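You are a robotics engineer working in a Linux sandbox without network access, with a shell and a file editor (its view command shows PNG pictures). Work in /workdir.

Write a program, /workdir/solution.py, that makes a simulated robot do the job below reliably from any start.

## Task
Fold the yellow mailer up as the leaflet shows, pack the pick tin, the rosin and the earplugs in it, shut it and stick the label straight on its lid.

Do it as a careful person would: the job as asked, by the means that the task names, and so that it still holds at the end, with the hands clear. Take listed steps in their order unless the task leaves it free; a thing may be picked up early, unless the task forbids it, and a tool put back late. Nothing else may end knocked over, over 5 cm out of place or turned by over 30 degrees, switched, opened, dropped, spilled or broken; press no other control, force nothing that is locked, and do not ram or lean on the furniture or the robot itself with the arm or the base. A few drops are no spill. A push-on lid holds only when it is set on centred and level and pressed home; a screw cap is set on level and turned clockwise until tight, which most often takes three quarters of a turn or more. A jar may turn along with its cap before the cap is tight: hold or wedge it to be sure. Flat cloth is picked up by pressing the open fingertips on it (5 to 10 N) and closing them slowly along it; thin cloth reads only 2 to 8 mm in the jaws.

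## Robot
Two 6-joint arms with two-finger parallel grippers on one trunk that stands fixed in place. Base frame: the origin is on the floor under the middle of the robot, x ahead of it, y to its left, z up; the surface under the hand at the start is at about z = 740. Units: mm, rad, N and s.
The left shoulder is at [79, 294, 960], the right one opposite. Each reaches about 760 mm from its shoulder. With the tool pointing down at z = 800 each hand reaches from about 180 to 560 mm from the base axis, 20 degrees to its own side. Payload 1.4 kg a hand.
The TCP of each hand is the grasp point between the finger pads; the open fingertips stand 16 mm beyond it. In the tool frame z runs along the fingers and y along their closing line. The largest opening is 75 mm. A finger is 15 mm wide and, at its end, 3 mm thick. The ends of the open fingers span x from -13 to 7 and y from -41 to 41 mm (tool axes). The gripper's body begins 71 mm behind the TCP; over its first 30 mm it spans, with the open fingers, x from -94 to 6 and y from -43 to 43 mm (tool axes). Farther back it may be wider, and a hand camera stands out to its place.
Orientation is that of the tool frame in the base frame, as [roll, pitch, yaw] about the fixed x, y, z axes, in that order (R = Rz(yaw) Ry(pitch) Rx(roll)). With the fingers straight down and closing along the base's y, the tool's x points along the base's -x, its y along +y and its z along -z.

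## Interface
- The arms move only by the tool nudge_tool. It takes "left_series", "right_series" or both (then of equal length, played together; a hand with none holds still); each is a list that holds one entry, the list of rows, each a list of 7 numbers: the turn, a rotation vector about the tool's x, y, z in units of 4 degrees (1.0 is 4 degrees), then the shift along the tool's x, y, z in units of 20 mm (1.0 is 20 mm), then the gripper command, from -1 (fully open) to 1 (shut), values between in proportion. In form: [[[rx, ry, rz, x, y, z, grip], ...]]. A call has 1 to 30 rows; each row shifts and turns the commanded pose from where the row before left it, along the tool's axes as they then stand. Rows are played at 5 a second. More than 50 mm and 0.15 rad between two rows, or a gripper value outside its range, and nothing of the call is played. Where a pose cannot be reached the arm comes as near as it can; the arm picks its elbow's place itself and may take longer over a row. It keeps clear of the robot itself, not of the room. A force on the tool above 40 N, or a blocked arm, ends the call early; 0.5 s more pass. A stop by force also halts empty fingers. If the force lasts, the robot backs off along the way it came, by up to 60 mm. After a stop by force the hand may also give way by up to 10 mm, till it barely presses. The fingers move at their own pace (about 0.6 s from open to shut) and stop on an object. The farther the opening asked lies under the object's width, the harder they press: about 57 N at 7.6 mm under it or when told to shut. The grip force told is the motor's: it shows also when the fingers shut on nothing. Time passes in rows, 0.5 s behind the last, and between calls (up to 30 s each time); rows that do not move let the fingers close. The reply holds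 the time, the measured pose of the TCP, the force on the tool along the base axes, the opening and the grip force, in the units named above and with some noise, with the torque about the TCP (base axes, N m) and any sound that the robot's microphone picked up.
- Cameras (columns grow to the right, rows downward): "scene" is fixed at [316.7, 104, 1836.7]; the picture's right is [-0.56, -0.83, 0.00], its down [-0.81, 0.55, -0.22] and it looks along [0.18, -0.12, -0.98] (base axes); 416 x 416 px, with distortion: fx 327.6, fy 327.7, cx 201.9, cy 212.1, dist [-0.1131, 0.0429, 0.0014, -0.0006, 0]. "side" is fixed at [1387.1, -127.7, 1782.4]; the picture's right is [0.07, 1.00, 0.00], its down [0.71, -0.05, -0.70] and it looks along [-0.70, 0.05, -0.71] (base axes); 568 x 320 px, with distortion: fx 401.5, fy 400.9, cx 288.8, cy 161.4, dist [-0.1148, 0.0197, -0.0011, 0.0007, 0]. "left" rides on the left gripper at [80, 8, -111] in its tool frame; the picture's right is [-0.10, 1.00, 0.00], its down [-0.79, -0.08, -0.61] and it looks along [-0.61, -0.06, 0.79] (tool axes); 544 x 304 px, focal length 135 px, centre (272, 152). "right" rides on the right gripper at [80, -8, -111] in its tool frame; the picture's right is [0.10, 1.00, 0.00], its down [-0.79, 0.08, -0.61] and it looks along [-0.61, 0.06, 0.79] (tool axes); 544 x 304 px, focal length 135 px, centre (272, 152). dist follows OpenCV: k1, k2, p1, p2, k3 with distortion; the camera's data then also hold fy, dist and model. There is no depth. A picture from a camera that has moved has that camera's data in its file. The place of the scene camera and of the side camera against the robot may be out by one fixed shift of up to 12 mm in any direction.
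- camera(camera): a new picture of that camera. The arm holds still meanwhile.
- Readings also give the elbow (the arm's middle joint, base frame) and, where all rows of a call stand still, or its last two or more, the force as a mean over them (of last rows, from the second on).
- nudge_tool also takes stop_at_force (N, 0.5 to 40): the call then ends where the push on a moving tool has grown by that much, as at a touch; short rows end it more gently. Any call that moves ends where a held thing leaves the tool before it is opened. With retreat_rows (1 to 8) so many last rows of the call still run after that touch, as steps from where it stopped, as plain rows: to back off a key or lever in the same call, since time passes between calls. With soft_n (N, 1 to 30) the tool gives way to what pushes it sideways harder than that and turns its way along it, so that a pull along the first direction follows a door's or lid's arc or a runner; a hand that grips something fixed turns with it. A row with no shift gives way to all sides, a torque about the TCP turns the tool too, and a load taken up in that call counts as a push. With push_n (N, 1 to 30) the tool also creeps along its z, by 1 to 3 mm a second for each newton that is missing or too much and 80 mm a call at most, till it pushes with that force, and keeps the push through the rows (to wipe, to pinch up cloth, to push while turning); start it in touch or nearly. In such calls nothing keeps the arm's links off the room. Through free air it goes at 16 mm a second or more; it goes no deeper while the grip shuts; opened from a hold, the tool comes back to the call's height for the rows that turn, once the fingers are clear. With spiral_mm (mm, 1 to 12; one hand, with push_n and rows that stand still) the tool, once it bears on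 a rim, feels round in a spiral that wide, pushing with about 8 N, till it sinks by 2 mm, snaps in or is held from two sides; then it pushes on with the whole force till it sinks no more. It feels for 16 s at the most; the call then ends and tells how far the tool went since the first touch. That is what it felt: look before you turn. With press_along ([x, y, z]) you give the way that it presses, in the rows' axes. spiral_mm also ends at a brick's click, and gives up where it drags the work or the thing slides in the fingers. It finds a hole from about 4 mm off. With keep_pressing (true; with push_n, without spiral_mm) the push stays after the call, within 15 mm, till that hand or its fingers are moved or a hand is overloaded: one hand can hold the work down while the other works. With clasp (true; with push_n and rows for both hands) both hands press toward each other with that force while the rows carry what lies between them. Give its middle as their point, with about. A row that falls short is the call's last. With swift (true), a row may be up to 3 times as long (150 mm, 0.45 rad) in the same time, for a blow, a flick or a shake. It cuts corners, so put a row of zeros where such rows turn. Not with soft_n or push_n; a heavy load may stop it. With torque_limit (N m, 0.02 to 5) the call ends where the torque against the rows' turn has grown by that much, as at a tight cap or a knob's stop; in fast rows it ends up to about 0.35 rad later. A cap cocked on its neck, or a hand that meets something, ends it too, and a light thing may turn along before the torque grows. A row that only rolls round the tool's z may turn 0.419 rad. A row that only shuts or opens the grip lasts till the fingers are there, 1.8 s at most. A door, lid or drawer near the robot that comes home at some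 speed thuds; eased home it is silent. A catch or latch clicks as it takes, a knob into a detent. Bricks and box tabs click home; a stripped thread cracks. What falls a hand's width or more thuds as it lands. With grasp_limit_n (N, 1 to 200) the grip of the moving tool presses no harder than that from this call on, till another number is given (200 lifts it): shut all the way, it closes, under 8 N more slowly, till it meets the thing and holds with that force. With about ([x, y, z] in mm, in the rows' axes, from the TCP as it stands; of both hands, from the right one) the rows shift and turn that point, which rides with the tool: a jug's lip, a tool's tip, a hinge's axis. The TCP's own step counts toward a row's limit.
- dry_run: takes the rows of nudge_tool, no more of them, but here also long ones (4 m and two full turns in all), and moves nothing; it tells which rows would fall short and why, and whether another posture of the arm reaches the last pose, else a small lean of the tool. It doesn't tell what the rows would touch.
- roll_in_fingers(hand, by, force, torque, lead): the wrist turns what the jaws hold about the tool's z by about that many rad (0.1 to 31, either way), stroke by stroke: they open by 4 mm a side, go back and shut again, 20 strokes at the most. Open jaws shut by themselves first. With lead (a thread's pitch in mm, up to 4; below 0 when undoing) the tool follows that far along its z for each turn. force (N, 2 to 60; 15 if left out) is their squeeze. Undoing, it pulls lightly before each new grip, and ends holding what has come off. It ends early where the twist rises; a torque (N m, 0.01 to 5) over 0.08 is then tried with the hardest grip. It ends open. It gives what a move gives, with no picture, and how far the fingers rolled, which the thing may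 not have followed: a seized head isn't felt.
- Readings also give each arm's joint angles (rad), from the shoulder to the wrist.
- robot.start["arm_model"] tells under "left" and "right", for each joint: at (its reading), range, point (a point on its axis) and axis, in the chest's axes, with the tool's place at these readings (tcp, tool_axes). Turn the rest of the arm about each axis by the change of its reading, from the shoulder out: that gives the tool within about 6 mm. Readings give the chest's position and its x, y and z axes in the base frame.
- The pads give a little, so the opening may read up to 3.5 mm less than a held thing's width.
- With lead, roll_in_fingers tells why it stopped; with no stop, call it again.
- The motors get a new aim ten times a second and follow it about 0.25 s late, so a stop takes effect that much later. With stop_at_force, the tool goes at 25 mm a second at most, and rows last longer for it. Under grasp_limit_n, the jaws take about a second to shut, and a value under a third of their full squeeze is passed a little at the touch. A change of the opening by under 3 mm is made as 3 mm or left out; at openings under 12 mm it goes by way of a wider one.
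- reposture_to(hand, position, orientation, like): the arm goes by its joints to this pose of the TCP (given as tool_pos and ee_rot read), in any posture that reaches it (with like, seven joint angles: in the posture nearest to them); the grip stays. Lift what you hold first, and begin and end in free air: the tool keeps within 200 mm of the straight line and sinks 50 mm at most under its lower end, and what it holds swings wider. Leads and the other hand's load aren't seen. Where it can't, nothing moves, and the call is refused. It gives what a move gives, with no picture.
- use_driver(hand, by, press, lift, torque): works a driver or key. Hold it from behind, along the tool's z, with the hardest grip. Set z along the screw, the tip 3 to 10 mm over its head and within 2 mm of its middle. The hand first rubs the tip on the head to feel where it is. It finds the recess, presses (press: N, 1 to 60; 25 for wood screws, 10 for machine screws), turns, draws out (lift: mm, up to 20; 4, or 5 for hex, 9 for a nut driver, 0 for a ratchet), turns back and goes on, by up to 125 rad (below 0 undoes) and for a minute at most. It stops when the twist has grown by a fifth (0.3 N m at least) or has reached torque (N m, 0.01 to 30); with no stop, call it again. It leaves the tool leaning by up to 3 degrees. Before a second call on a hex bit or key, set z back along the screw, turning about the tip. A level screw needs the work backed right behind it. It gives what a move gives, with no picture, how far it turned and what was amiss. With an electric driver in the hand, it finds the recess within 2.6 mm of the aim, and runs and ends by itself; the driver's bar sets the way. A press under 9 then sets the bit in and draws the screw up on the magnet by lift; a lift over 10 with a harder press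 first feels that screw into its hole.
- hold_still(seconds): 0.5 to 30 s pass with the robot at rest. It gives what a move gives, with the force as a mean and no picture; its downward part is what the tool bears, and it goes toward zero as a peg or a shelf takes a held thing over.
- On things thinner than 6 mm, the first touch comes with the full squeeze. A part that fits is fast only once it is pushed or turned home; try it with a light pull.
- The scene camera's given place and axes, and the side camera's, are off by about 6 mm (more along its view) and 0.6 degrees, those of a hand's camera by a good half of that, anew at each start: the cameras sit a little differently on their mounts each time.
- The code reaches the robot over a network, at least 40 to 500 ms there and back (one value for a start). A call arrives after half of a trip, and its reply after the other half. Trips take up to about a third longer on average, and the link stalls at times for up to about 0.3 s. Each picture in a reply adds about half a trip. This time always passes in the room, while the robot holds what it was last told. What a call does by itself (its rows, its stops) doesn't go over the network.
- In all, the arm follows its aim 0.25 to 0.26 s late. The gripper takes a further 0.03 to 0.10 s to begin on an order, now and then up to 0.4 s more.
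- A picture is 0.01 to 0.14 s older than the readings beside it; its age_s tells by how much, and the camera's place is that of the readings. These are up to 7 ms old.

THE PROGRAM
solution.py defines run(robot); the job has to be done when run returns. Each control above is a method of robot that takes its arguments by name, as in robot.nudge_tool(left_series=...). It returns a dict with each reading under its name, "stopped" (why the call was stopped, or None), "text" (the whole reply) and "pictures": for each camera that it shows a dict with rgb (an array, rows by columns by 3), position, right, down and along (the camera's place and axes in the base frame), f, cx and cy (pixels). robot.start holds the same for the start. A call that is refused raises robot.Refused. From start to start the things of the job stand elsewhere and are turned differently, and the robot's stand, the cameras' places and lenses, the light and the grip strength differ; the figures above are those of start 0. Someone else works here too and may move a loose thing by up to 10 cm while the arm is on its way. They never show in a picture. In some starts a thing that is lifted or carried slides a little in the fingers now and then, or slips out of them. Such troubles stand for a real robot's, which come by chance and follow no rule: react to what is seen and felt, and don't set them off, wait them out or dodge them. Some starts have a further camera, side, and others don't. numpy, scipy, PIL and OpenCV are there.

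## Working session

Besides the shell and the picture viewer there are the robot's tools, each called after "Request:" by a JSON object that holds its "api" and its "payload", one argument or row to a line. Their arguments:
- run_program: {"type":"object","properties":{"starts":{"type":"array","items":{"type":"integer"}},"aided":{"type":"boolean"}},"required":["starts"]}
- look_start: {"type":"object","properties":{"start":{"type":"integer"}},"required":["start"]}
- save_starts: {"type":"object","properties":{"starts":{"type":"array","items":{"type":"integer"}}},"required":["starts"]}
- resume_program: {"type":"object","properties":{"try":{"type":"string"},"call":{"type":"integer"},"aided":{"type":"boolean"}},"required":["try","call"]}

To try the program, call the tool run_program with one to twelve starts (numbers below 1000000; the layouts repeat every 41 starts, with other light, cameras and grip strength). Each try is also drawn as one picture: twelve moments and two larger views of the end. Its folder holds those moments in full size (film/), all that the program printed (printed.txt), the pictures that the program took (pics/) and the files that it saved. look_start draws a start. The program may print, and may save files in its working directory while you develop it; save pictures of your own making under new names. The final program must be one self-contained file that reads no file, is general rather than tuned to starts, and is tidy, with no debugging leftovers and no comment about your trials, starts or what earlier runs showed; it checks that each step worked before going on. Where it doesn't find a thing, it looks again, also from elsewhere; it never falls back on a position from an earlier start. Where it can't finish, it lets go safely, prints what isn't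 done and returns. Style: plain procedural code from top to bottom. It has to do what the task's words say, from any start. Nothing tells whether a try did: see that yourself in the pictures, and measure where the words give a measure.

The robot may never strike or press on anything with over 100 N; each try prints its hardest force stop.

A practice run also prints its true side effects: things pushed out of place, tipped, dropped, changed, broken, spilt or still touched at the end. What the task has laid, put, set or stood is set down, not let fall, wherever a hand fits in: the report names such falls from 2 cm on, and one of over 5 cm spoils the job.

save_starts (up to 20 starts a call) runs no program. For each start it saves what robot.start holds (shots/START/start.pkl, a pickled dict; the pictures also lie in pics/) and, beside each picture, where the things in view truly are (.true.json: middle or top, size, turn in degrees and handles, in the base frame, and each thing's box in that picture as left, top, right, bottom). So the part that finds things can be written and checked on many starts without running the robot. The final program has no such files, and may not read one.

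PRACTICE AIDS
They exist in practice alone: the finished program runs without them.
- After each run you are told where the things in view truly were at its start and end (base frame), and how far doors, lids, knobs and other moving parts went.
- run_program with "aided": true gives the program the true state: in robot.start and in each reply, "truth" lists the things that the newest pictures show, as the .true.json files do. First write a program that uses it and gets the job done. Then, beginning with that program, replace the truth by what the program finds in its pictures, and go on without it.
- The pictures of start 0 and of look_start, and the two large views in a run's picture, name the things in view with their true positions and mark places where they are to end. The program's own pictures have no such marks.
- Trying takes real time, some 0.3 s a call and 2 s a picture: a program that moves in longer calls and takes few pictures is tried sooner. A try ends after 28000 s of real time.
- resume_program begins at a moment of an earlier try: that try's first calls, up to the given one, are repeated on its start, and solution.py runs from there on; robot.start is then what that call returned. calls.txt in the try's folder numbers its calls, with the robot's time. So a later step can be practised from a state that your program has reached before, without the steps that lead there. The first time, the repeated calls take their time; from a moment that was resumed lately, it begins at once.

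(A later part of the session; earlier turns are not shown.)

View /workdir/v/m1.png

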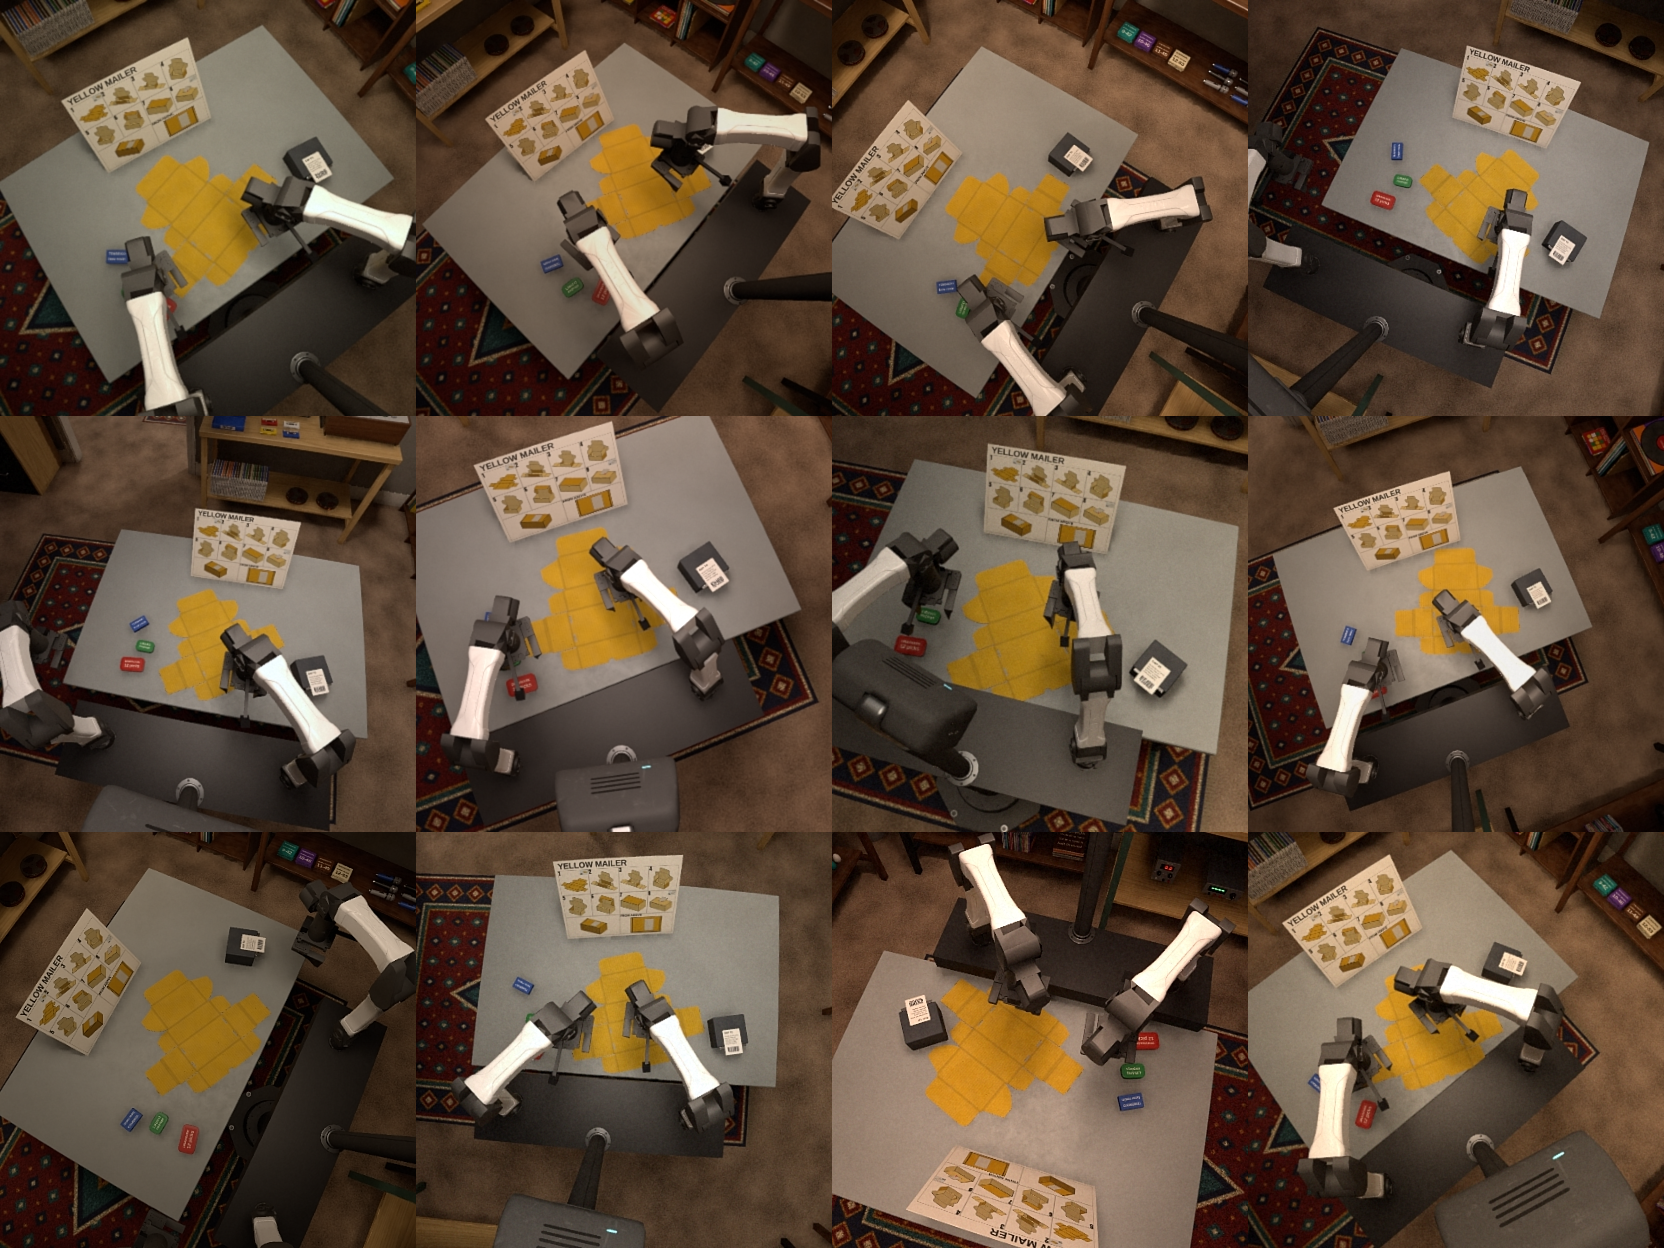

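```bash
cd /workdir; cat > truth.py <<'E'
import json,glob,pickle,numpy as np
def things(s):
    th={}
    for f in glob.glob(f'/workdir/shots/{s}/pics/*.true.json'):
        for t in json.load(open(f))['things']: th[t['name']]=t
    return th
def start(s): return pickle.load(open(f'/workdir/shots/{s}/start.pkl','rb'))
E
python3 - <<'E'
from truth import *
from collections import defaultdict
acc=defaultdict(list)
rows=[]
for s in range(40):
    th=things(s); m=th['yellow mailer']; c=np.array(m['centre']); a=np.radians(m['yaw']+90)
    R=np.array([[np.cos(a),-np.sin(a),0],[np.sin(a),np.cos(a),0],[0,0,1]])
    for n,t in th.items():
        if n.startswith('yellow mailer '):
            for k in ['centre','pivot','top']:
                if k in t: acc[n,k].append(R.T@(np.array(t[k])-c))
            if 'handles' in t: acc[n,'handle'].append(R.T@(np.array(t['handles'][0])-c))
            if 'axis' in t: acc[n,'axis'].append(R.T@(np.array(t['axis'])))
            if 'shut_open' in t: acc[n,'so'].append(t['shut_open']+[t['now']])
    d=start(s)
    print(s,len(d['pictures']),'M',m['centre'][:2],m['yaw']+90,*[(n[:4],th[n]['centre'][:2],th[n]['yaw']) for n in ['pick tin','earplugs','rosin','label'] if n in th], th['label']['centre'][2], m['size'])
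for k in sorted(acc): print(k,len(acc[k]),np.round(np.mean(acc[k],0),1),np.round(np.std(acc[k],0),1))
E
```

```text
0 4 M [432.0, -45.0] 16.0 ('pick', [311.0, 261.0], -69.0) ('earp', [421.0, 304.0], -96.0) ('rosi', [543.0, 288.0], -124.0) ('labe', [408.0, -421.0], -97.0) 815.0 [206.0, 118.0, 3.0]
1 4 M [391.0, -91.0] -27.0 ('pick', [278.0, 279.0], -72.0) ('earp', [366.0, 343.0], -103.0) ('rosi', [478.0, 334.0], 64.0) ('labe', [369.0, -373.0], -102.0) 815.0 [206.0, 118.0, 3.0]
2 4 M [447.0, -15.0] 0.0 ('pick', [381.0, 338.0], -90.0) ('earp', [485.0, 328.0], -77.0) ('rosi', [581.0, 301.0], -140.0) ('labe', [425.0, -364.0], -97.0) 815.0 [206.0, 118.0, 3.0]
3 4 M [464.0, -165.0] -22.0 ('pick', [383.0, 191.0], -86.0) ('earp', [485.0, 150.0], -80.0) ('rosi', [593.0, 224.0], 21.0) ('labe', [455.0, -516.0], -103.0) 815.0 [206.0, 118.0, 3.0]
4 4 M [441.0, -37.0] 33.0 ('pick', [345.0, 313.0], -84.0) ('earp', [428.0, 282.0], -91.0) ('rosi', [521.0, 333.0], -46.0) ('labe', [386.0, -393.0], -70.0) 815.0 [206.0, 118.0, 3.0]
5 4 M [372.0, -95.0] -7.0 ('pick', [273.0, 215.0], -95.0) ('earp', [360.0, 230.0], -86.0) ('rosi', [497.0, 245.0], -30.0) ('labe', [372.0, -469.0], -77.0) 815.0 [206.0, 118.0, 3.0]
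6 4 M [343.0, -87.0] 35.0 ('pick', [266.0, 276.0], -85.0) ('earp', [374.0, 256.0], -91.0) ('rosi', [497.0, 275.0], 150.0) ('labe', [332.0, -441.0], -117.0) 815.0 [206.0, 118.0, 3.0]
7 4 M [446.0, -189.0] -19.0 ('pick', [300.0, 225.0], -89.0) ('earp', [435.0, 194.0], -109.0) ('rosi', [549.0, 254.0], -38.0) ('labe', [423.0, -525.0], -83.0) 815.0 [206.0, 118.0, 3.0]
8 4 M [459.0, -125.0] -25.0 ('pick', [366.0, 216.0], -76.0) ('earp', [483.0, 216.0], -92.0) ('rosi', [574.0, 251.0], 81.0) ('labe', [480.0, -531.0], -72.0) 815.0 [206.0, 118.0, 3.0]
9 4 M [342.0, -113.0] 17.0 ('pick', [254.0, 283.0], -121.0) ('earp', [362.0, 280.0], -96.0) ('rosi', [495.0, 343.0], 67.0) ('labe', [329.0, -460.0], -79.0) 815.0 [206.0, 118.0, 3.0]
10 4 M [307.0, -142.0] -22.0 ('pick', [220.0, 281.0], -74.0) ('earp', [327.0, 264.0], -73.0) ('rosi', [422.0, 276.0], -66.0) ('labe', [334.0, -427.0], -56.0) 815.0 [206.0, 118.0, 3.0]
11 4 M [324.0, -109.0] -17.0 ('pick', [279.0, 236.0], -55.0) ('earp', [389.0, 202.0], -101.0) ('rosi', [473.0, 308.0], 14.0) ('labe', [360.0, -515.0], -63.0) 815.0 [206.0, 118.0, 3.0]
12 4 M [334.0, 1.0] 1.0 ('pick', [260.0, 361.0], -108.0) ('earp', [374.0, 350.0], -97.0) ('rosi', [469.0, 374.0], -80.0) ('labe', [342.0, -362.0], -102.0) 815.0 [206.0, 118.0, 3.0]
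13 4 M [320.0, -131.0] 37.0 ('pick', [266.0, 226.0], -62.0) ('earp', [359.0, 244.0], -84.0) ('rosi', [485.0, 317.0], 12.0) ('labe', [359.0, -462.0], -92.0) 815.0 [206.0, 118.0, 3.0]
14 4 M [416.0, -164.0] -21.0 ('pick', [300.0, 264.0], -82.0) ('earp', [428.0, 204.0], -85.0) ('rosi', [525.0, 276.0], -165.0) ('labe', [398.0, -473.0], -92.0) 815.0 [206.0, 118.0, 3.0]
15 4 M [368.0, 55.0] -38.0 ('pick', [287.0, 335.0], -101.0) ('earp', [379.0, 386.0], -89.0) ('rosi', [507.0, 436.0], -21.0) ('labe', [384.0, -346.0], -105.0) 815.0 [206.0, 118.0, 3.0]
16 4 M [380.0, -100.0] -33.0 ('pick', [282.0, 254.0], -104.0) ('earp', [373.0, 177.0], -109.0) ('rosi', [507.0, 278.0], 97.0) ('labe', [385.0, -474.0], -119.0) 815.0 [206.0, 118.0, 3.0]
17 4 M [404.0, 3.0] -47.0 ('pick', [322.0, 296.0], -94.0) ('earp', [414.0, 283.0], -89.0) ('rosi', [532.0, 328.0], 37.0) ('labe', [381.0, -405.0], -88.0) 815.0 [206.0, 118.0, 3.0]
18 4 M [419.0, -24.0] -17.0 ('pick', [315.0, 361.0], -82.0) ('earp', [433.0, 296.0], -71.0) ('rosi', [547.0, 400.0], 3.0) ('labe', [412.0, -400.0], -101.0) 815.0 [206.0, 118.0, 3.0]
19 4 M [372.0, 39.0] -27.0 ('pick', [282.0, 346.0], -72.0) ('earp', [382.0, 408.0], -92.0) ('rosi', [502.0, 444.0], 179.0) ('labe', [358.0, -331.0], -78.0) 815.0 [206.0, 118.0, 3.0]
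20 4 M [363.0, 9.0] -34.0 ('pick', [259.0, 351.0], -101.0) ('earp', [363.0, 283.0], -104.0) ('rosi', [498.0, 370.0], -112.0) ('labe', [341.0, -376.0], -74.0) 815.0 [206.0, 118.0, 3.0]
21 4 M [444.0, -87.0] -25.0 ('pick', [351.0, 246.0], -75.0) ('earp', [465.0, 221.0], -82.0) ('rosi', [576.0, 243.0], -173.0) ('labe', [427.0, -486.0], -101.0) 815.0 [206.0, 118.0, 3.0]
22 4 M [402.0, -88.0] 1.0 ('pick', [314.0, 307.0], -103.0) ('earp', [409.0, 286.0], -73.0) ('rosi', [522.0, 300.0], 20.0) ('labe', [388.0, -455.0], -80.0) 815.0 [206.0, 118.0, 3.0]
23 4 M [445.0, -24.0] 4.0 ('pick', [335.0, 290.0], -108.0) ('earp', [422.0, 288.0], -84.0) ('rosi', [523.0, 324.0], -167.0) ('labe', [390.0, -451.0], -91.0) 815.0 [206.0, 118.0, 3.0]
24 4 M [339.0, 45.0] -23.0 ('pick', [237.0, 294.0], -113.0) ('earp', [330.0, 354.0], -91.0) ('rosi', [444.0, 402.0], 95.0) ('labe', [315.0, -372.0], -68.0) 815.0 [206.0, 118.0, 3.0]
25 4 M [334.0, 12.0] 18.0 ('pick', [254.0, 331.0], -79.0) ('earp', [370.0, 334.0], -104.0) ('rosi', [505.0, 393.0], 156.0) ('labe', [342.0, -406.0], -87.0) 815.0 [206.0, 118.0, 3.0]
26 4 M [444.0, -20.0] -33.0 ('pick', [369.0, 296.0], -77.0) ('earp', [475.0, 286.0], -92.0) ('rosi', [569.0, 385.0], 156.0) ('labe', [461.0, -295.0], -118.0) 815.0 [206.0, 118.0, 3.0]
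27 4 M [366.0, 29.0] -33.0 ('pick', [256.0, 348.0], -77.0) ('earp', [356.0, 322.0], -69.0) ('rosi', [508.0, 395.0], 146.0) ('labe', [378.0, -368.0], -75.0) 815.0 [206.0, 118.0, 3.0]
28 4 M [280.0, -114.0] 15.0 ('pick', [229.0, 240.0], -109.0) ('earp', [322.0, 224.0], -96.0) ('rosi', [438.0, 288.0], 136.0) ('labe', [332.0, -512.0], -109.0) 815.0 [206.0, 118.0, 3.0]
29 4 M [435.0, -36.0] 32.0 ('pick', [360.0, 282.0], -84.0) ('earp', [489.0, 252.0], -54.0) ('rosi', [583.0, 354.0], 171.0) ('labe', [440.0, -427.0], -94.0) 815.0 [206.0, 118.0, 3.0]
30 4 M [381.0, 3.0] -24.0 ('pick', [319.0, 281.0], -91.0) ('earp', [411.0, 356.0], -78.0) ('rosi', [517.0, 338.0], 151.0) ('labe', [389.0, -394.0], -94.0) 815.0 [206.0, 118.0, 3.0]
31 4 M [329.0, -120.0] 8.0 ('pick', [275.0, 208.0], -70.0) ('earp', [383.0, 241.0], -108.0) ('rosi', [511.0, 293.0], 64.0) ('labe', [386.0, -479.0], -55.0) 815.0 [206.0, 118.0, 3.0]
32 4 M [342.0, -82.0] 28.0 ('pick', [216.0, 249.0], -85.0) ('earp', [340.0, 195.0], -91.0) ('rosi', [444.0, 221.0], -106.0) ('labe', [314.0, -480.0], -79.0) 815.0 [206.0, 118.0, 3.0]
33 4 M [409.0, -47.0] -10.0 ('pick', [346.0, 303.0], -104.0) ('earp', [427.0, 269.0], -90.0) ('rosi', [543.0, 272.0], -123.0) ('labe', [420.0, -455.0], -105.0) 815.0 [206.0, 118.0, 3.0]
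34 4 M [425.0, -89.0] 27.0 ('pick', [311.0, 277.0], -93.0) ('earp', [407.0, 289.0], -83.0) ('rosi', [557.0, 346.0], -112.0) ('labe', [381.0, -390.0], -69.0) 815.0 [206.0, 118.0, 3.0]
35 4 M [311.0, -190.0] 24.0 ('pick', [197.0, 212.0], -103.0) ('earp', [334.0, 168.0], -64.0) ('rosi', [437.0, 150.0], 160.0) ('labe', [287.0, -540.0], -64.0) 815.0 [206.0, 118.0, 3.0]
36 4 M [426.0, -60.0] -22.0 ('pick', [324.0, 255.0], -91.0) ('earp', [422.0, 252.0], -101.0) ('rosi', [552.0, 249.0], 105.0) ('labe', [391.0, -503.0], -99.0) 815.0 [206.0, 118.0, 3.0]
37 4 M [301.0, -33.0] -10.0 ('pick', [218.0, 243.0], -98.0) ('earp', [328.0, 312.0], -103.0) ('rosi', [449.0, 275.0], -176.0) ('labe', [304.0, -417.0], -76.0) 815.0 [206.0, 118.0, 3.0]
38 4 M [322.0, -46.0] -12.0 ('pick', [252.0, 276.0], -114.0) ('earp', [364.0, 301.0], -84.0) ('rosi', [502.0, 336.0], -148.0) ('labe', [386.0, -433.0], -122.0) 815.0 [206.0, 118.0, 3.0]
39 4 M [319.0, -11.0] 50.0 ('pick', [232.0, 358.0], -104.0) ('earp', [315.0, 333.0], -89.0) ('rosi', [437.0, 302.0], -132.0) ('labe', [312.0, -380.0], -94.0) 815.0 [206.0, 118.0, 3.0]
('yellow mailer back wall', 'axis') 29 [-0. -1.  0.] [0. 0. 0.]
('yellow mailer back wall', 'centre') 29 [96.  0.  0.] [0.3 0.6 0. ]
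('yellow mailer back wall', 'pivot') 29 [59. -0.  0.] [0.4 0.5 0. ]
('yellow mailer back wall', 'so') 29 [90.  0.  0.] [0. 0. 0.]
('yellow mailer front wall', 'axis') 38 [0. 1. 0.] [0. 0. 0.]
('yellow mailer front wall', 'centre') 38 [-95.8   0.1   0. ] [0.4 0.7 0. ]
('yellow mailer front wall', 'pivot') 38 [-59.    0.1   0. ] [0.5 0.5 0. ]
('yellow mailer front wall', 'so') 38 [90.  0.  0.] [0. 0. 0.]
('yellow mailer inside', 'top') 40 [4. 0. 2.] [0.4 0.4 0.2]
('yellow mailer left back ear', 'axis') 17 [1. 0. 0.] [0. 0. 0.]
('yellow mailer left back ear', 'centre') 17 [ 94.7 126.5   0. ] [0.8 0.6 0. ]
('yellow mailer left back ear', 'handle') 17 [ 90.7 146.8   0. ] [0.9 0.8 0. ]
('yellow mailer left back ear', 'pivot') 17 [ 96.7 100.    0. ] [0.5 0.7 0. ]
('yellow mailer left back ear', 'so') 17 [90.  0.  0.] [0. 0. 0.]
('yellow mailer left front ear', 'axis') 33 [ 1. -0.  0.] [0. 0. 0.]
('yellow mailer left front ear', 'centre') 33 [-94.6 126.5   0. ] [0.7 0.6 0. ]
('yellow mailer left front ear', 'handle') 33 [-90.6 146.9   0. ] [0.7 0.7 0. ]
('yellow mailer left front ear', 'pivot') 33 [-96.7 100.    0. ] [0.6 0.6 0. ]
('yellow mailer left front ear', 'so') 33 [90.  0.  0.] [0. 0. 0.]
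('yellow mailer left inner wall', 'axis') 33 [ 1. -0.  0.] [0. 0. 0.]
('yellow mailer left inner wall', 'centre') 33 [1.000e-01 2.206e+02 0.000e+00] [1.1 0.4 0. ]
('yellow mailer left inner wall', 'handle') 33 [2.000e-01 2.495e+02 0.000e+00] [1.3 0.4 0. ]
('yellow mailer left inner wall', 'pivot') 33 [  0.  184.1   0. ] [1.  0.3 0. ]
('yellow mailer left inner wall', 'so') 33 [90.  0.  0.] [0. 0. 0.]
('yellow mailer left lid wing', 'axis') 3 [1. 0. 0.] [0. 0. 0.]
('yellow mailer left lid wing', 'centre') 3 [189.7 120.4   0. ] [0.7 1.5 0. ]
('yellow mailer left lid wing', 'handle') 3 [201.1 149.5   0. ] [1.  1.3 0. ]
('yellow mailer left lid wing', 'pivot') 3 [188.4  92.5   0. ] [0.4 1.3 0. ]
('yellow mailer left lid wing', 'so') 3 [90.  0.  0.] [0. 0. 0.]
('yellow mailer left outer wall', 'axis') 29 [ 1. -0.  0.] [0. 0. 0.]
('yellow mailer left outer wall', 'centre') 29 [1.000e-01 1.405e+02 0.000e+00] [0.7 0.4 0. ]
('yellow mailer left outer wall', 'pivot') 29 [1.000e-01 1.034e+02 0.000e+00] [0.5 0.5 0. ]
('yellow mailer left outer wall', 'so') 29 [90.  0.  0.] [0. 0. 0.]
('yellow mailer left wall top', 'axis') 33 [ 1. -0.  0.] [0. 0. 0.]
('yellow mailer left wall top', 'centre') 33 [1.000e-01 1.809e+02 0.000e+00] [0.9 0.4 0. ]
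('yellow mailer left wall top', 'pivot') 33 [  0.2 177.4   0. ] [0.8 0.4 0. ]
('yellow mailer left wall top', 'so') 33 [90.  0.  0.] [0. 0. 0.]
('yellow mailer lid', 'axis') 2 [ 0. -1.  0.] [0. 0. 0.]
('yellow mailer lid', 'centre') 2 [190.5   0.4   0. ] [0.1 0.2 0. ]
('yellow mailer lid', 'pivot') 2 [132.7   0.2   0. ] [0.3 0.2 0. ]
('yellow mailer lid', 'so') 2 [90.  0.  0.] [0. 0. 0.]
('yellow mailer right back ear', 'axis') 24 [-1.  0.  0.] [0. 0. 0.]
('yellow mailer right back ear', 'centre') 24 [  94.5 -126.6    0. ] [0.9 0.6 0. ]
('yellow mailer right back ear', 'handle') 24 [  90.5 -146.9    0. ] [1.  0.5 0. ]
('yellow mailer right back ear', 'pivot') 24 [  96.6 -100.1    0. ] [0.8 0.5 0. ]
('yellow mailer right back ear', 'so') 24 [90.  0.  0.] [0. 0. 0.]
('yellow mailer right front ear', 'axis') 37 [-1.  0.  0.] [0. 0. 0.]
('yellow mailer right front ear', 'centre') 37 [ -94.8 -126.4    0. ] [0.8 0.7 0. ]
('yellow mailer right front ear', 'handle') 37 [ -90.9 -146.8    0. ] [0.9 0.6 0. ]
('yellow mailer right front ear', 'pivot') 37 [-96.9 -99.9   0. ] [0.8 0.6 0. ]
('yellow mailer right front ear', 'so') 37 [90.  0.  0.] [0. 0. 0.]
('yellow mailer right inner wall', 'axis') 24 [-1.  0.  0.] [0. 0. 0.]
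('yellow mailer right inner wall', 'centre') 24 [-1.000e-01 -2.206e+02  0.000e+00] [1.2 0.3 0. ]
('yellow mailer right inner wall', 'handle') 24 [-1.000e-01 -2.494e+02  0.000e+00] [1.4 0.4 0. ]
('yellow mailer right inner wall', 'pivot') 24 [  -0.  -184.1    0. ] [1.1 0.4 0. ]
('yellow mailer right inner wall', 'so') 24 [90.  0.  0.] [0. 0. 0.]
('yellow mailer right lid wing', 'axis') 8 [-1. -0.  0.] [0. 0. 0.]
('yellow mailer right lid wing', 'centre') 8 [ 190.5 -119.6    0. ] [0.7 0.5 0. ]
('yellow mailer right lid wing', 'handle') 8 [ 201.9 -148.7    0. ] [0.4 0.4 0. ]
('yellow mailer right lid wing', 'pivot') 8 [189.1 -91.8   0. ] [0.4 0.5 0. ]
('yellow mailer right lid wing', 'so') 8 [90.  0.  0.] [0. 0. 0.]
('yellow mailer right outer wall', 'axis') 37 [-1.  0.  0.] [0. 0. 0.]
('yellow mailer right outer wall', 'centre') 37 [-1.000e-01 -1.405e+02  0.000e+00] [0.9 0.4 0. ]
('yellow mailer right outer wall', 'pivot') 37 [-1.000e-01 -1.033e+02  0.000e+00] [0.7 0.4 0. ]
('yellow mailer right outer wall', 'so') 37 [90.  0.  0.] [0. 0. 0.]
('yellow mailer right wall top', 'axis') 35 [-1. -0.  0.] [0. 0. 0.]
('yellow mailer right wall top', 'centre') 35 [  -0.  -180.8    0. ] [1.1 0.3 0. ]
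('yellow mailer right wall top', 'pivot') 35 [ 1.000e-01 -1.773e+02  0.000e+00] [1.1 0.3 0. ]
('yellow mailer right wall top', 'so') 35 [90.  0.  0.] [0. 0. 0.]
```

```bash
cd /workdir; cat > solution.py <<'E'
import numpy as np, os, time
from scipy.spatial.transform import Rotation as Rot
def pose(r,h): return np.array(r[h+'_tool_pos']), Rot.from_euler('xyz',r[h+'_ee_rot']).as_matrix()
def rows(p0,R0,p1,R1,g,step=30,ast=0.12):
    rv=Rot.from_matrix(R0.T@R1).as_rotvec()
    n=int(max(1,np.ceil(np.linalg.norm(p1-p0)/step),np.ceil(np.linalg.norm(rv)/ast)))
    out=[];R=R0
    for i in range(n):
        out.append(list(np.degrees(rv/n)/4)+list(R.T@((p1-p0)/n)/20)+[g])
        R=R@Rot.from_rotvec(rv/n).as_matrix()
    return out
def run(robot):
    print(os.getcwd(), os.listdir('.'), os.path.exists('/workdir/truth.py'))
    print([a for a in dir(robot) if not a.startswith('_')])
    r=robot.start
    print(r.keys())
    z=[0,0,0,0,0,0,-1]
    for i in range(3):
        r=robot.nudge_tool(left_series=[[z]]); print(r['time'],r['left_tool_pos'],r['left_ee_rot'],list(r['pictures']))
    print(r['text'])
    for d in [(1,0,0),(1,0,0),(-1,0,0),(-1,0,0),(0,1,0),(0,-1,0),(0,0,1),(0,0,1),(0,0,-1),(0,0,-1),(0.1,0,0),(0.1,0,0),(0.1,0,0),(0.1,0,0)]:
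        r=robot.nudge_tool(left_series=[[[0,0,0,*d,-1]]]); print(d,r['time'],r['left_tool_pos'],r['left_ee_rot'],r['left_contact_force'])
    D=np.array([[-1,0,0],[0,1,0],[0,0,-1.]])
    # look at leaflet
    p,R=pose(r,'right')
    R1=Rot.from_euler('y',-20,degrees=True).as_matrix()@D
    print(robot.dry_run(right_series=[rows(p,R,np.array([660,-60,900]),R1,-1)])['text'])
    for tgt in [(620,-60,930),(700,-60,930),(700,-160,930),(700,40,930)]:
        p,R=pose(r,'right')
        r=robot.nudge_tool(right_series=[rows(p,R,np.array(tgt),R1,-1)]); print(tgt,r['text'])
        c=robot.camera(camera='right'); print(c.keys())
    print(c['text'])
    c=robot.camera(camera='side')
E
```

```text
(no output)
```

Request:
{"api": "run_program", "payload": {
  "starts": [0],
  "aided": true
}}

```text
start 0: the program ran to its end; ended at 20 s after 27 calls; force stops 0; side effects: none; picture: runs/003_start0/film.png
truly, at the start (base frame, mm): yellow mailer middle [432.0, -45.0, 741.0], turned -74.0 degrees; pick tin middle [311.0, 261.0, 748.0], turned -69.0 degrees; yellow mailer inside top [436.0, -44.0, 743.0], turned -74.0 degrees; rosin middle [543.0, 288.0, 748.0], turned -124.0 degrees; earplugs middle [421.0, 304.0, 748.0], turned -96.0 degrees; label middle [408.0, -421.0, 815.0], turned -97.0 degrees; yellow mailer left inner wall middle [373.0, 167.0, 741.0], turned to 0.0 degrees (shut 90.0, open 0.0); yellow mailer front wall middle [340.0, -71.0, 741.0], turned to 0.0 degrees (shut 90.0, open 0.0); yellow mailer left wall top middle [383.0, 129.0, 741.0], turned to 0.0 degrees (shut 90.0, open 0.0); yellow mailer right front ear middle [375.0, -193.0, 741.0], turned to -0.0 degrees (shut 90.0, open 0.0); yellow mailer left outer wall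 middle [394.0, 90.0, 741.0], turned to -0.0 degrees (shut 90.0, open 0.0); yellow mailer left front ear middle [307.0, 51.0, 741.0], turned to -0.0 degrees (shut 90.0, open 0.0); yellow mailer right outer wall middle [470.0, -181.0, 741.0], turned to -0.0 degrees (shut 90.0, open 0.0); yellow mailer left back ear middle [489.0, 102.0, 741.0], turned to 0.0 degrees (shut 90.0, open 0.0); yellow mailer right wall top middle [481.0, -220.0, 741.0], turned to 0.0 degrees (shut 90.0, open 0.0); yellow mailer right inner wall middle [492.0, -258.0, 741.0], turned to 0.0 degrees (shut 90.0, open 0.0)
truly, at the end (base frame, mm): yellow mailer middle [432.0, -45.0, 741.0], turned -74.0 degrees; pick tin middle [311.0, 261.0, 748.0], turned -69.0 degrees; yellow mailer inside top [436.0, -44.0, 743.0], turned -74.0 degrees; rosin middle [543.0, 288.0, 748.0], turned -124.0 degrees; earplugs middle [421.0, 304.0, 748.0], turned -96.0 degrees; label middle [408.0, -421.0, 815.0], turned -97.0 degrees; yellow mailer back wall middle [525.0, -20.0, 741.0], turned to -0.0 degrees (shut 90.0, open 0.0); yellow mailer right back ear middle [557.0, -142.0, 741.0], turned to 0.0 degrees (shut 90.0, open 0.0); yellow mailer left inner wall middle [373.0, 167.0, 741.0], turned to 0.0 degrees (shut 90.0, open 0.0); yellow mailer right outer wall middle [470.0, -181.0, 741.0], turned to -0.0 degrees (shut 90.0, open 0.0); yellow mailer left wall top middle [383.0, 129.0, 741.0], turned to 0.0 degrees (shut 90.0, open 0.0); yellow mailer lid middle [616.0, 6.0, 741.0], turned to -0.0 degrees (shut 90.0, open 0.0); yellow mailer right lid wing middle [648.0, -109.0, 741.0], turned to 0.0 degrees (shut 90.0, open 0.0); yellow mailer right wall top middle [481.0, -220.0, 741.0], turned to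 0.0 degrees (shut 90.0, open 0.0); yellow mailer left outer wall middle [394.0, 90.0, 741.0], turned to -0.0 degrees (shut 90.0, open 0.0); yellow mailer left front ear middle [307.0, 51.0, 741.0], turned to -0.0 degrees (shut 90.0, open 0.0)
truly, parts that move: yellow mailer left inner wall turns from 90 (shut) to 0 (open) degrees: 0 at the start, 0 to 0 on the way, 0 at the end; yellow mailer front wall turns from 90 (shut) to 0 (open) degrees: 0 at the start, 0 to 0 on the way, 0 at the end; yellow mailer left wall top turns from 90 (shut) to 0 (open) degrees: 0 at the start, 0 to 0 on the way, 0 at the end; yellow mailer right front ear turns from 90 (shut) to 0 (open) degrees: -0 at the start, -0 to -0 on the way, -0 at the end; yellow mailer left outer wall turns from 90 (shut) to 0 (open) degrees: -0 at the start, -0 to -0 on the way, -0 at the end; yellow mailer left front ear turns from 90 (shut) to 0 (open) degrees: -0 at the start, -0 to -0 on the way, -0 at the end; yellow mailer right outer wall turns from 90 (shut) to 0 (open) degrees: -0 at the start, -0 to -0 on the way, -0 at the end; yellow mailer left back ear turns from 90 (shut) to 0 (open) degrees: 0 at the start, 0 to 0 on the way, 0 at the end
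.03]
right_opening: 75.0
right_grip_force: 0.2
right_joint angles: [0.445, 1.089, 0.0, 0.302, 1.531, 1.66, 0.436]
right_elbow: [288.9, -191.0, 1082.1]
right hand out of reach, approached as far as the arm can: row 1 (row 1: joint 4 at its end (1 is at the shoulder); short by 25.0 mm and 0.017 rad)
right joints allow a turn about the tool's z of: [1.571, 0.0]
chest position: [0.1, -0.0, 960.0]
chest axes: [[1.0, 0.0, 0.0], [0.0, 1.0, 0.0], [0.0, 0.0, 1.0]]
dict_keys(['stopped', 'text', 'taken', 'truth', 'pictures'])
(700, -160, 930) time: 18.3
left_tool_pos: [335.9, 199.1, 955.0]
left_ee_rot: [-3.136, -0.003, 3.141]
left_contact_force: [1.4, 0.0, 0.8]
left_wrist_torque: [0.03, 0.0, 0.0]
left_opening: 75.0
left_grip_force: 0.1
left_joint angles: [0.302, 0.246, 0.0, 1.648, 1.248, 1.564, 0.302]
left_elbow: [140.9, 275.1, 1216.1]
right_tool_pos: [511.4, -85.0, 940.5]
right_ee_rot: [3.126, 0.244, 3.137]
right_contact_force: [-1.6, -0.4, 0.4]
right_wrist_torque: [0.03, -0.04, -0.03]
right_opening: 75.0
right_grip_force: 0.1
right_joint angles: [0.438, 1.101, 0.0, 0.281, 1.534, 1.662, 0.431]
right_elbow: [290.9, -192.2, 1079.9]
right hand out of reach, approached as far as the arm can: row 1 (row 1: joint 4 at its end (1 is at the shoulder); short by 25.0 mm and 0.017 rad)
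right joints allow a turn about the tool's z of: [1.571, 0.0]
chest position: [0.1, -0.0, 960.0]
chest axes: [[1.0, 0.0, 0.0], [0.0, 1.0, 0.0], [0.0, 0.0, 1.0]]
dict_keys(['stopped', 'text', 'taken', 'truth', 'pictures'])
(700, 40, 930) time: 19.3
left_tool_pos: [335.9, 199.1, 955.0]
left_ee_rot: [-3.136, -0.003, 3.141]
left_contact_force: [1.7, -0.2, 1.2]
left_wrist_torque: [0.03, 0.03, -0.02]
left_opening: 75.0
left_grip_force: 0.1
left_joint angles: [0.302, 0.246, 0.0, 1.648, 1.248, 1.564, 0.302]
left_elbow: [140.0, 275.1, 1215.9]
right_tool_pos: [513.5, -83.8, 940.4]
right_ee_rot: [3.122, 0.251, 3.136]
right_contact_force: [-1.4, -0.7, 0.9]
right_wrist_torque: [0.03, -0.06, 0.0]
right_opening: 75.0
right_grip_force: 0.1
right_joint angles: [0.438, 1.11, 0.0, 0.265, 1.532, 1.662, 0.431]
right_elbow: [291.9, -191.0, 1078.0]
right hand out of reach, approached as far as the arm can: row 1 (row 1: joint 4 at its end (1 is at the shoulder); short by 27.0 mm and 0.017 rad)
right joints allow a turn about the tool's z of: [1.571, 0.0]
chest position: [0.1, -0.0, 960.0]
chest axes: [[1.0, 0.0, 0.0], [0.0, 1.0, 0.0], [0.0, 0.0, 1.0]]
dict_keys(['stopped', 'text', 'taken', 'truth', 'pictures'])
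taken
```

```bash
cd /workdir; ls runs/003_start0 runs/003_start0/*/; head -c 6500 runs/003_start0/printed.txt; head -5 runs/003_start0/calls.txt | cut -c1-200
```

```text
runs/003_start0:
calls.txt
film
film.png
pics
printed.txt
solution.py

runs/003_start0/film/:
00_0s.png
01_0s.png
02_6s.png
03_6s.png
04_6s.png
05_11s.png
06_11s.png
07_16s.png
08_16s.png
09_16s.png
10_20s.png
11_20s.png

runs/003_start0/pics/:
000_left.json
000_left.png
000_right.json
000_right.png
000_scene.json
000_scene.png
000_side.json
000_side.png
022_right.json
022_right.png
025_right.json
025_right.png
027_right.json
027_right.png
029_right.json
029_right.png
030_side.json
030_side.png
/workdir/runs/003_start0 ['.link', 'solution.py', 'printed.txt', 'pics'] True
['Refused', 'start']
dict_keys(['stopped', 'text', 'time', 'left_tool_pos', 'left_ee_rot', 'left_contact_force', 'left_wrist_torque', 'left_opening', 'left_grip_force', 'left_joint angles', 'left_elbow', 'right_tool_pos', 'right_ee_rot', 'right_contact_force', 'right_wrist_torque', 'right_opening', 'right_grip_force', 'right_joint angles', 'right_elbow', 'chest position', 'chest axes', 'truth', 'pictures', 'arm_model'])
0.8 [340.7, 198.2, 956.5] [-3.134, 0.0, -3.14] []
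1.6 [340.7, 198.2, 956.5] [-3.134, 0.0, -3.14] []
2.4 [340.7, 198.2, 956.5] [-3.134, 0.0, -3.14] []
time: 2.4
left_tool_pos: [340.7, 198.2, 956.5]
left_ee_rot: [-3.134, 0.0, -3.14]
left_contact_force: [-0.7, -0.5, -1.0]
left_mean force: [-0.07, 0.19, -0.29]
left_wrist_torque: [0.01, -0.01, 0.03]
left_opening: 75.0
left_grip_force: 0.1
left_joint angles: [0.3, 0.26, 0.0, 1.623, 1.257, 1.564, 0.302]
left_elbow: [144.0, 273.9, 1215.0]
right_tool_pos: [306.9, -128.1, 956.7]
right_ee_rot: [3.133, 0.002, -3.135]
right_contact_force: [0.8, -0.7, 0.0]
right_mean force: [0.12, -0.02, -0.18]
right_wrist_torque: [0.04, -0.01, 0.01]
right_opening: 75.0
right_grip_force: 0.0
right_joint angles: [0.531, 0.25, 0.0, 1.635, 1.251, 1.564, 0.525]
right_elbow: [134.3, -257.0, 1216.0]
left joints allow a turn about the tool's z of: [2.443, -1.745]
chest position: [0.1, -0.0, 960.0]
chest axes: [[1.0, 0.0, 0.0], [0.0, 1.0, 0.0], [0.0, 0.0, 1.0]]
(1, 0, 0) 3.2 [321.7, 200.5, 957.3] [-3.137, -0.007, 3.141] [3.1, 0.1, 0.7]
(1, 0, 0) 4.0 [299.8, 200.0, 957.1] [-3.137, -0.007, 3.141] [1.6, 0.3, 0.6]
(-1, 0, 0) 4.9 [315.4, 198.1, 958.2] [-3.134, -0.002, 3.14] [-2.7, 1.2, -1.6]
(-1, 0, 0) 5.7 [337.4, 198.2, 957.3] [-3.133, 0.003, -3.14] [-2.5, 0.5, -1.5]
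(0, 1, 0) 6.5 [341.8, 216.1, 956.2] [-3.134, 0.002, -3.14] [1.3, -1.2, 0.0]
(0, -1, 0) 7.3 [337.3, 200.6, 957.2] [-3.134, 0.002, 3.141] [-2.7, 1.0, -0.8]
(0, 0, 1) 8.1 [341.7, 199.2, 943.1] [-3.131, 0.012, -3.141] [-0.3, -0.3, 1.3]
(0, 0, 1) 8.9 [342.2, 198.1, 920.3] [-3.131, 0.011, -3.141] [0.4, -0.9, 1.8]
(0, 0, -1) 9.8 [338.3, 199.4, 931.7] [-3.138, -0.014, -3.141] [-0.3, 0.8, -1.5]
(0, 0, -1) 10.6 [338.4, 200.0, 951.2] [-3.14, -0.016, -3.14] [-0.2, -0.1, -1.4]
(0.1, 0, 0) 11.4 [338.4, 199.4, 951.6] [-3.138, -0.012, 3.141] [-0.1, 0.3, 0.1]
(0.1, 0, 0) 12.3 [338.6, 199.3, 953.7] [-3.137, -0.005, 3.141] [1.8, 0.2, 0.5]
(0.1, 0, 0) 13.2 [338.0, 199.2, 954.7] [-3.135, -0.002, -3.142] [2.2, 0.8, 0.7]
(0.1, 0, 0) 14.0 [336.2, 199.2, 955.1] [-3.135, -0.002, -3.142] [2.0, -0.4, 1.1]
right hand would fall short: row 8, 9, 10, 11, 12, 13 (row 8: joint 4 at its end (1 is at the shoulder); short by 12.0 mm and 0.0 rad; no clear posture reaches the last pose from here)
(620, -60, 930) time: 16.4
left_tool_pos: [336.0, 199.1, 955.0]
left_ee_rot: [-3.136, -0.002, 3.141]
left_contact_force: [2.7, 0.2, 0.1]
left_wrist_torque: [0.01, 0.01, -0.02]
left_opening: 75.0
left_grip_force: 0.0
left_joint angles: [0.302, 0.246, 0.0, 1.648, 1.248, 1.564, 0.302]
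left_elbow: [140.9, 275.1, 1216.1]
right_tool_pos: [505.4, -81.8, 945.3]
right_ee_rot: [3.126, 0.239, 3.14]
right_contact_force: [-3.3, -1.2, -0.4]
right_wrist_torque: [0.04, 0.01, -0.03]
right_opening: 75.0
right_grip_force: 0.0
right_joint angles: [0.447, 1.058, 0.0, 0.346, 1.515, 1.66, 0.438]
right_elbow: [285.0, -192.0, 1089.0]
right hand out of reach, approached as far as the arm can: row 8 (row 8: joint 4 at its end (1 is at the shoulder); short by 28.0 mm and 0.017 rad)
right joints allow a turn about the tool's z of: [1.571, 0.0]
chest position: [0.1, -0.0, 960.0]
chest axes: [[1.0, 0.0, 0.0], [0.0, 1.0, 0.0], [0.0, 0.0, 1.0]]
dict_keys(['stopped', 'text', 'taken', 'truth', 'pictures'])
(700, -60, 930) time: 17.4
left_tool_pos: [336.0, 199.1, 955.0]
left_ee_rot: [-3.136, -0.003, 3.141]
left_contact_force: [1.8, -0.3, 1.9]
left_wrist_torque: [0.01, 0.04, -0.01]
left_opening: 75.0
left_grip_force: 0.0
left_joint angles: [0.302, 0.246, 0.0, 1.648, 1.248, 1.564, 0.302]
left_elbow: [140.9, 275.1, 1216.1]
right_tool_pos: [507.7, -82.0, 941.0]
right_ee_rot: [3.128, 0.237, 3.138]
right_contact_force: [-2.2, -0.7, -0.3]
right_wrist_torque: [0.08, -0.01, -0.03]
right_opening: 75.0
right_grip_force: 0.2
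right_joint angles: [0.445, 1.089, 0.0, 0.302, 1.531, 1.66, 0.436]
right_elbow: [288.9, -191.0, 1082.1]
right hand out of reach, approached as far as the arm can: row 1 (row 1: joint 4 at its end (1 is at the shoulder); short by 25.0 mm and 0.017 rad)
right joints allow a turn about the tool's z of: [1.571, 0.0]
chest position: [0.1, -0.0, 960.0]
chest axes: [[1.0, 0.0, 0.0], [0.0, 1.0, 0.0], [0.0, 0.0, 1.0]]
dict_keys(['stopped', 'text', 'taken', 'truth', 'pictures'])
(700, -160, 930) time: 18.3
left_tool_pos: [335.9, 199.1, 955.0]
left_ee_rot: [-3.136, -0.003, 3.141]
left_contact_force: [1.4, 0.0, 0.8]
left_wrist_torque: [0.03, 0.0, 0.0]
left_opening: 75.0
left_grip_force: 0.1
left_joint angles: [0.302, 0.246, 0.0, 1.648, 1.248, 1.564, 0.302]
left_elbow: [140.9, 275.1, 1216.1]
right_tool_pos: [511.4, -85.0, 940.5]
right_ee_rot: [3.126, 0.244, 3.137]
right_contact_force: [-1.6, -0.4, 0.4]
right_wrist_torque: [0.03, -0.04, -0.03]
right_opening: 75.0
right_grip_force: 0.1
right_joint angles: [0.438, 1.101, 0.0, 0.281, 1.534, 1.662, 0.431]
right_elbow: [290.9, -192.2, 1079.9]
right hand out of reach, approached as far as the arm can: row 1 (row 1: joint 4 at its end (1 is at the shoulder); short by 25.0 mm and 0.017 rad)
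right joints allow a turn about the tool's z of: [1.571, 0.0]
chest position: [0.1, -0.0, 960.0]
chest axes: [[1.0, 0.0, 0.0], [0.0, 1.0, 0.0], [0.0, 0.0, 1.0]]
dict_keys(['stopped', 'text', 'taken', 'truth', 'pictures'])
(700, 40, 930) time: 19.3
left_tool_pos: [335.9, 199.1, 955.0]
left_ee_rot: [-3.136, -0.003, 3.141]
left_contact_force: [1.7, -0.2, 1.2]
left_wrist_torque: [0.03, 0.03, -0.02]
left_opening: 75.0
left_grip_force: 0.1
left_joint angles: [0.302, 0.246, 0.0, 1.648, 1.248, 1.564, 0.302]
left_elbow: [140.0, 275.1, 1215.9]
right_tool_pos: [513.5, -83.8, 940.4]
right_ee_rot: [3.122, 0.251, 3.136]
right_contact_force: [-1.4, -0.7, 0.9]
right_wrist_torque: [0.03, -0.06, 0.0]
right_opening: 75.0
right_grip_force: 0.1
right_joint angles: [0.438, 1.11, 0.0, 0.265, 1.532, 1.662, 0.431]
right_elbow: [291.9, -191.0, 1078.0]
right hand out of reach, approached as far as the arm can: row 1 (row 1: joint 4 at its end (1 is at the shoulder); short by 27.0 mm and 0.017 rad)
1 0.8 s nudge_tool
2 1.6 s nudge_tool
3 2.4 s nudge_tool
4 3.2 s nudge_tool
5 4.0 s nudge_tool
```

```bash
cd /workdir; python3 - <<'E'
import cv2,numpy as np
from truth import *
# rectify leaflet from start 6 by hand-picked corners, then register all others on it
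def undist(p):
    K=np.array([[p['f'],0,p['cx']],[0,p['fy'],p['cy']],[0,0,1]])
    return K,np.array(p['dist'])
Wd,Ht=1400,1000
sift=cv2.SIFT_create()
def up(s):
    p=start(s)['pictures']['scene'];K,D=undist(p)
    S=4;K2=K.copy();K2[:2]*=S;K2[0,2]+=1.5;K2[1,2]+=1.5
    m1,m2=cv2.initUndistortRectifyMap(K,D,None,K2,(416*S,416*S),cv2.CV_32FC1)
    return cv2.remap(p['rgb'],m1,m2,cv2.INTER_LANCZOS4),K,D,K2
im,K,D,K2=up(0)
c=np.array([[185,300],[563,113],[632,354],[328,517]],float)/3
cu=cv2.undistortPoints(c[:,None],K,D,P=K2)[:,0]
H=cv2.getPerspectiveTransform(cu.astype('f4'),np.float32([[0,0],[Wd,0],[Wd,Ht],[0,Ht]]))
ref=cv2.warpPerspective(im,H,(Wd,Ht),flags=cv2.INTER_CUBIC)
g=lambda a:cv2.cvtColor(a,cv2.COLOR_RGB2GRAY)
r2=cv2.resize(ref,(Wd//3,Ht//3),interpolation=cv2.INTER_AREA)
k0,d0=sift.detectAndCompute(g(r2),None)
acc=np.zeros((Ht,Wd,3));n=0
for s in range(40):
    im,_,_,_=up(s)
    k,d=sift.detectAndCompute(g(im),None)
    ms=[a for a,b in cv2.BFMatcher().knnMatch(d0,d,k=2) if a.distance<0.8*b.distance]
    if len(ms)<12: continue
    H,inl=cv2.findHomography(np.float32([k[m.trainIdx].pt for m in ms]),np.float32([k0[m.queryIdx].pt for m in ms])*3,cv2.RANSAC,8)
    if H is None or inl.sum()<15: continue
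    w=cv2.warpPerspective(im,H,(Wd,Ht),flags=cv2.INTER_CUBIC)
    M=np.eye(3,dtype='f4')
    try: cc,M=cv2.findTransformECC(g(ref),g(w),M,cv2.MOTION_HOMOGRAPHY,(3,30,1e-5),None,5)
    except: continue
    if cc<0.93: continue
    w=cv2.warpPerspective(w,M,(Wd,Ht),flags=cv2.INTER_CUBIC+cv2.WARP_INVERSE_MAP).astype(float)
    w*=220/np.median(w.reshape(-1,3),0); acc+=w;n+=1
print(n);acc/=n
# deconvolve
from scipy.ndimage import gaussian_filter as G
e=acc.copy()
for i in range(80): e*=G(acc/np.maximum(G(e,(7,7,0)),1),(7,7,0))
cv2.imwrite('v/leaflet.png',np.clip(e,0,255).astype('u1')[...,::-1])
E
```

```text
29
```

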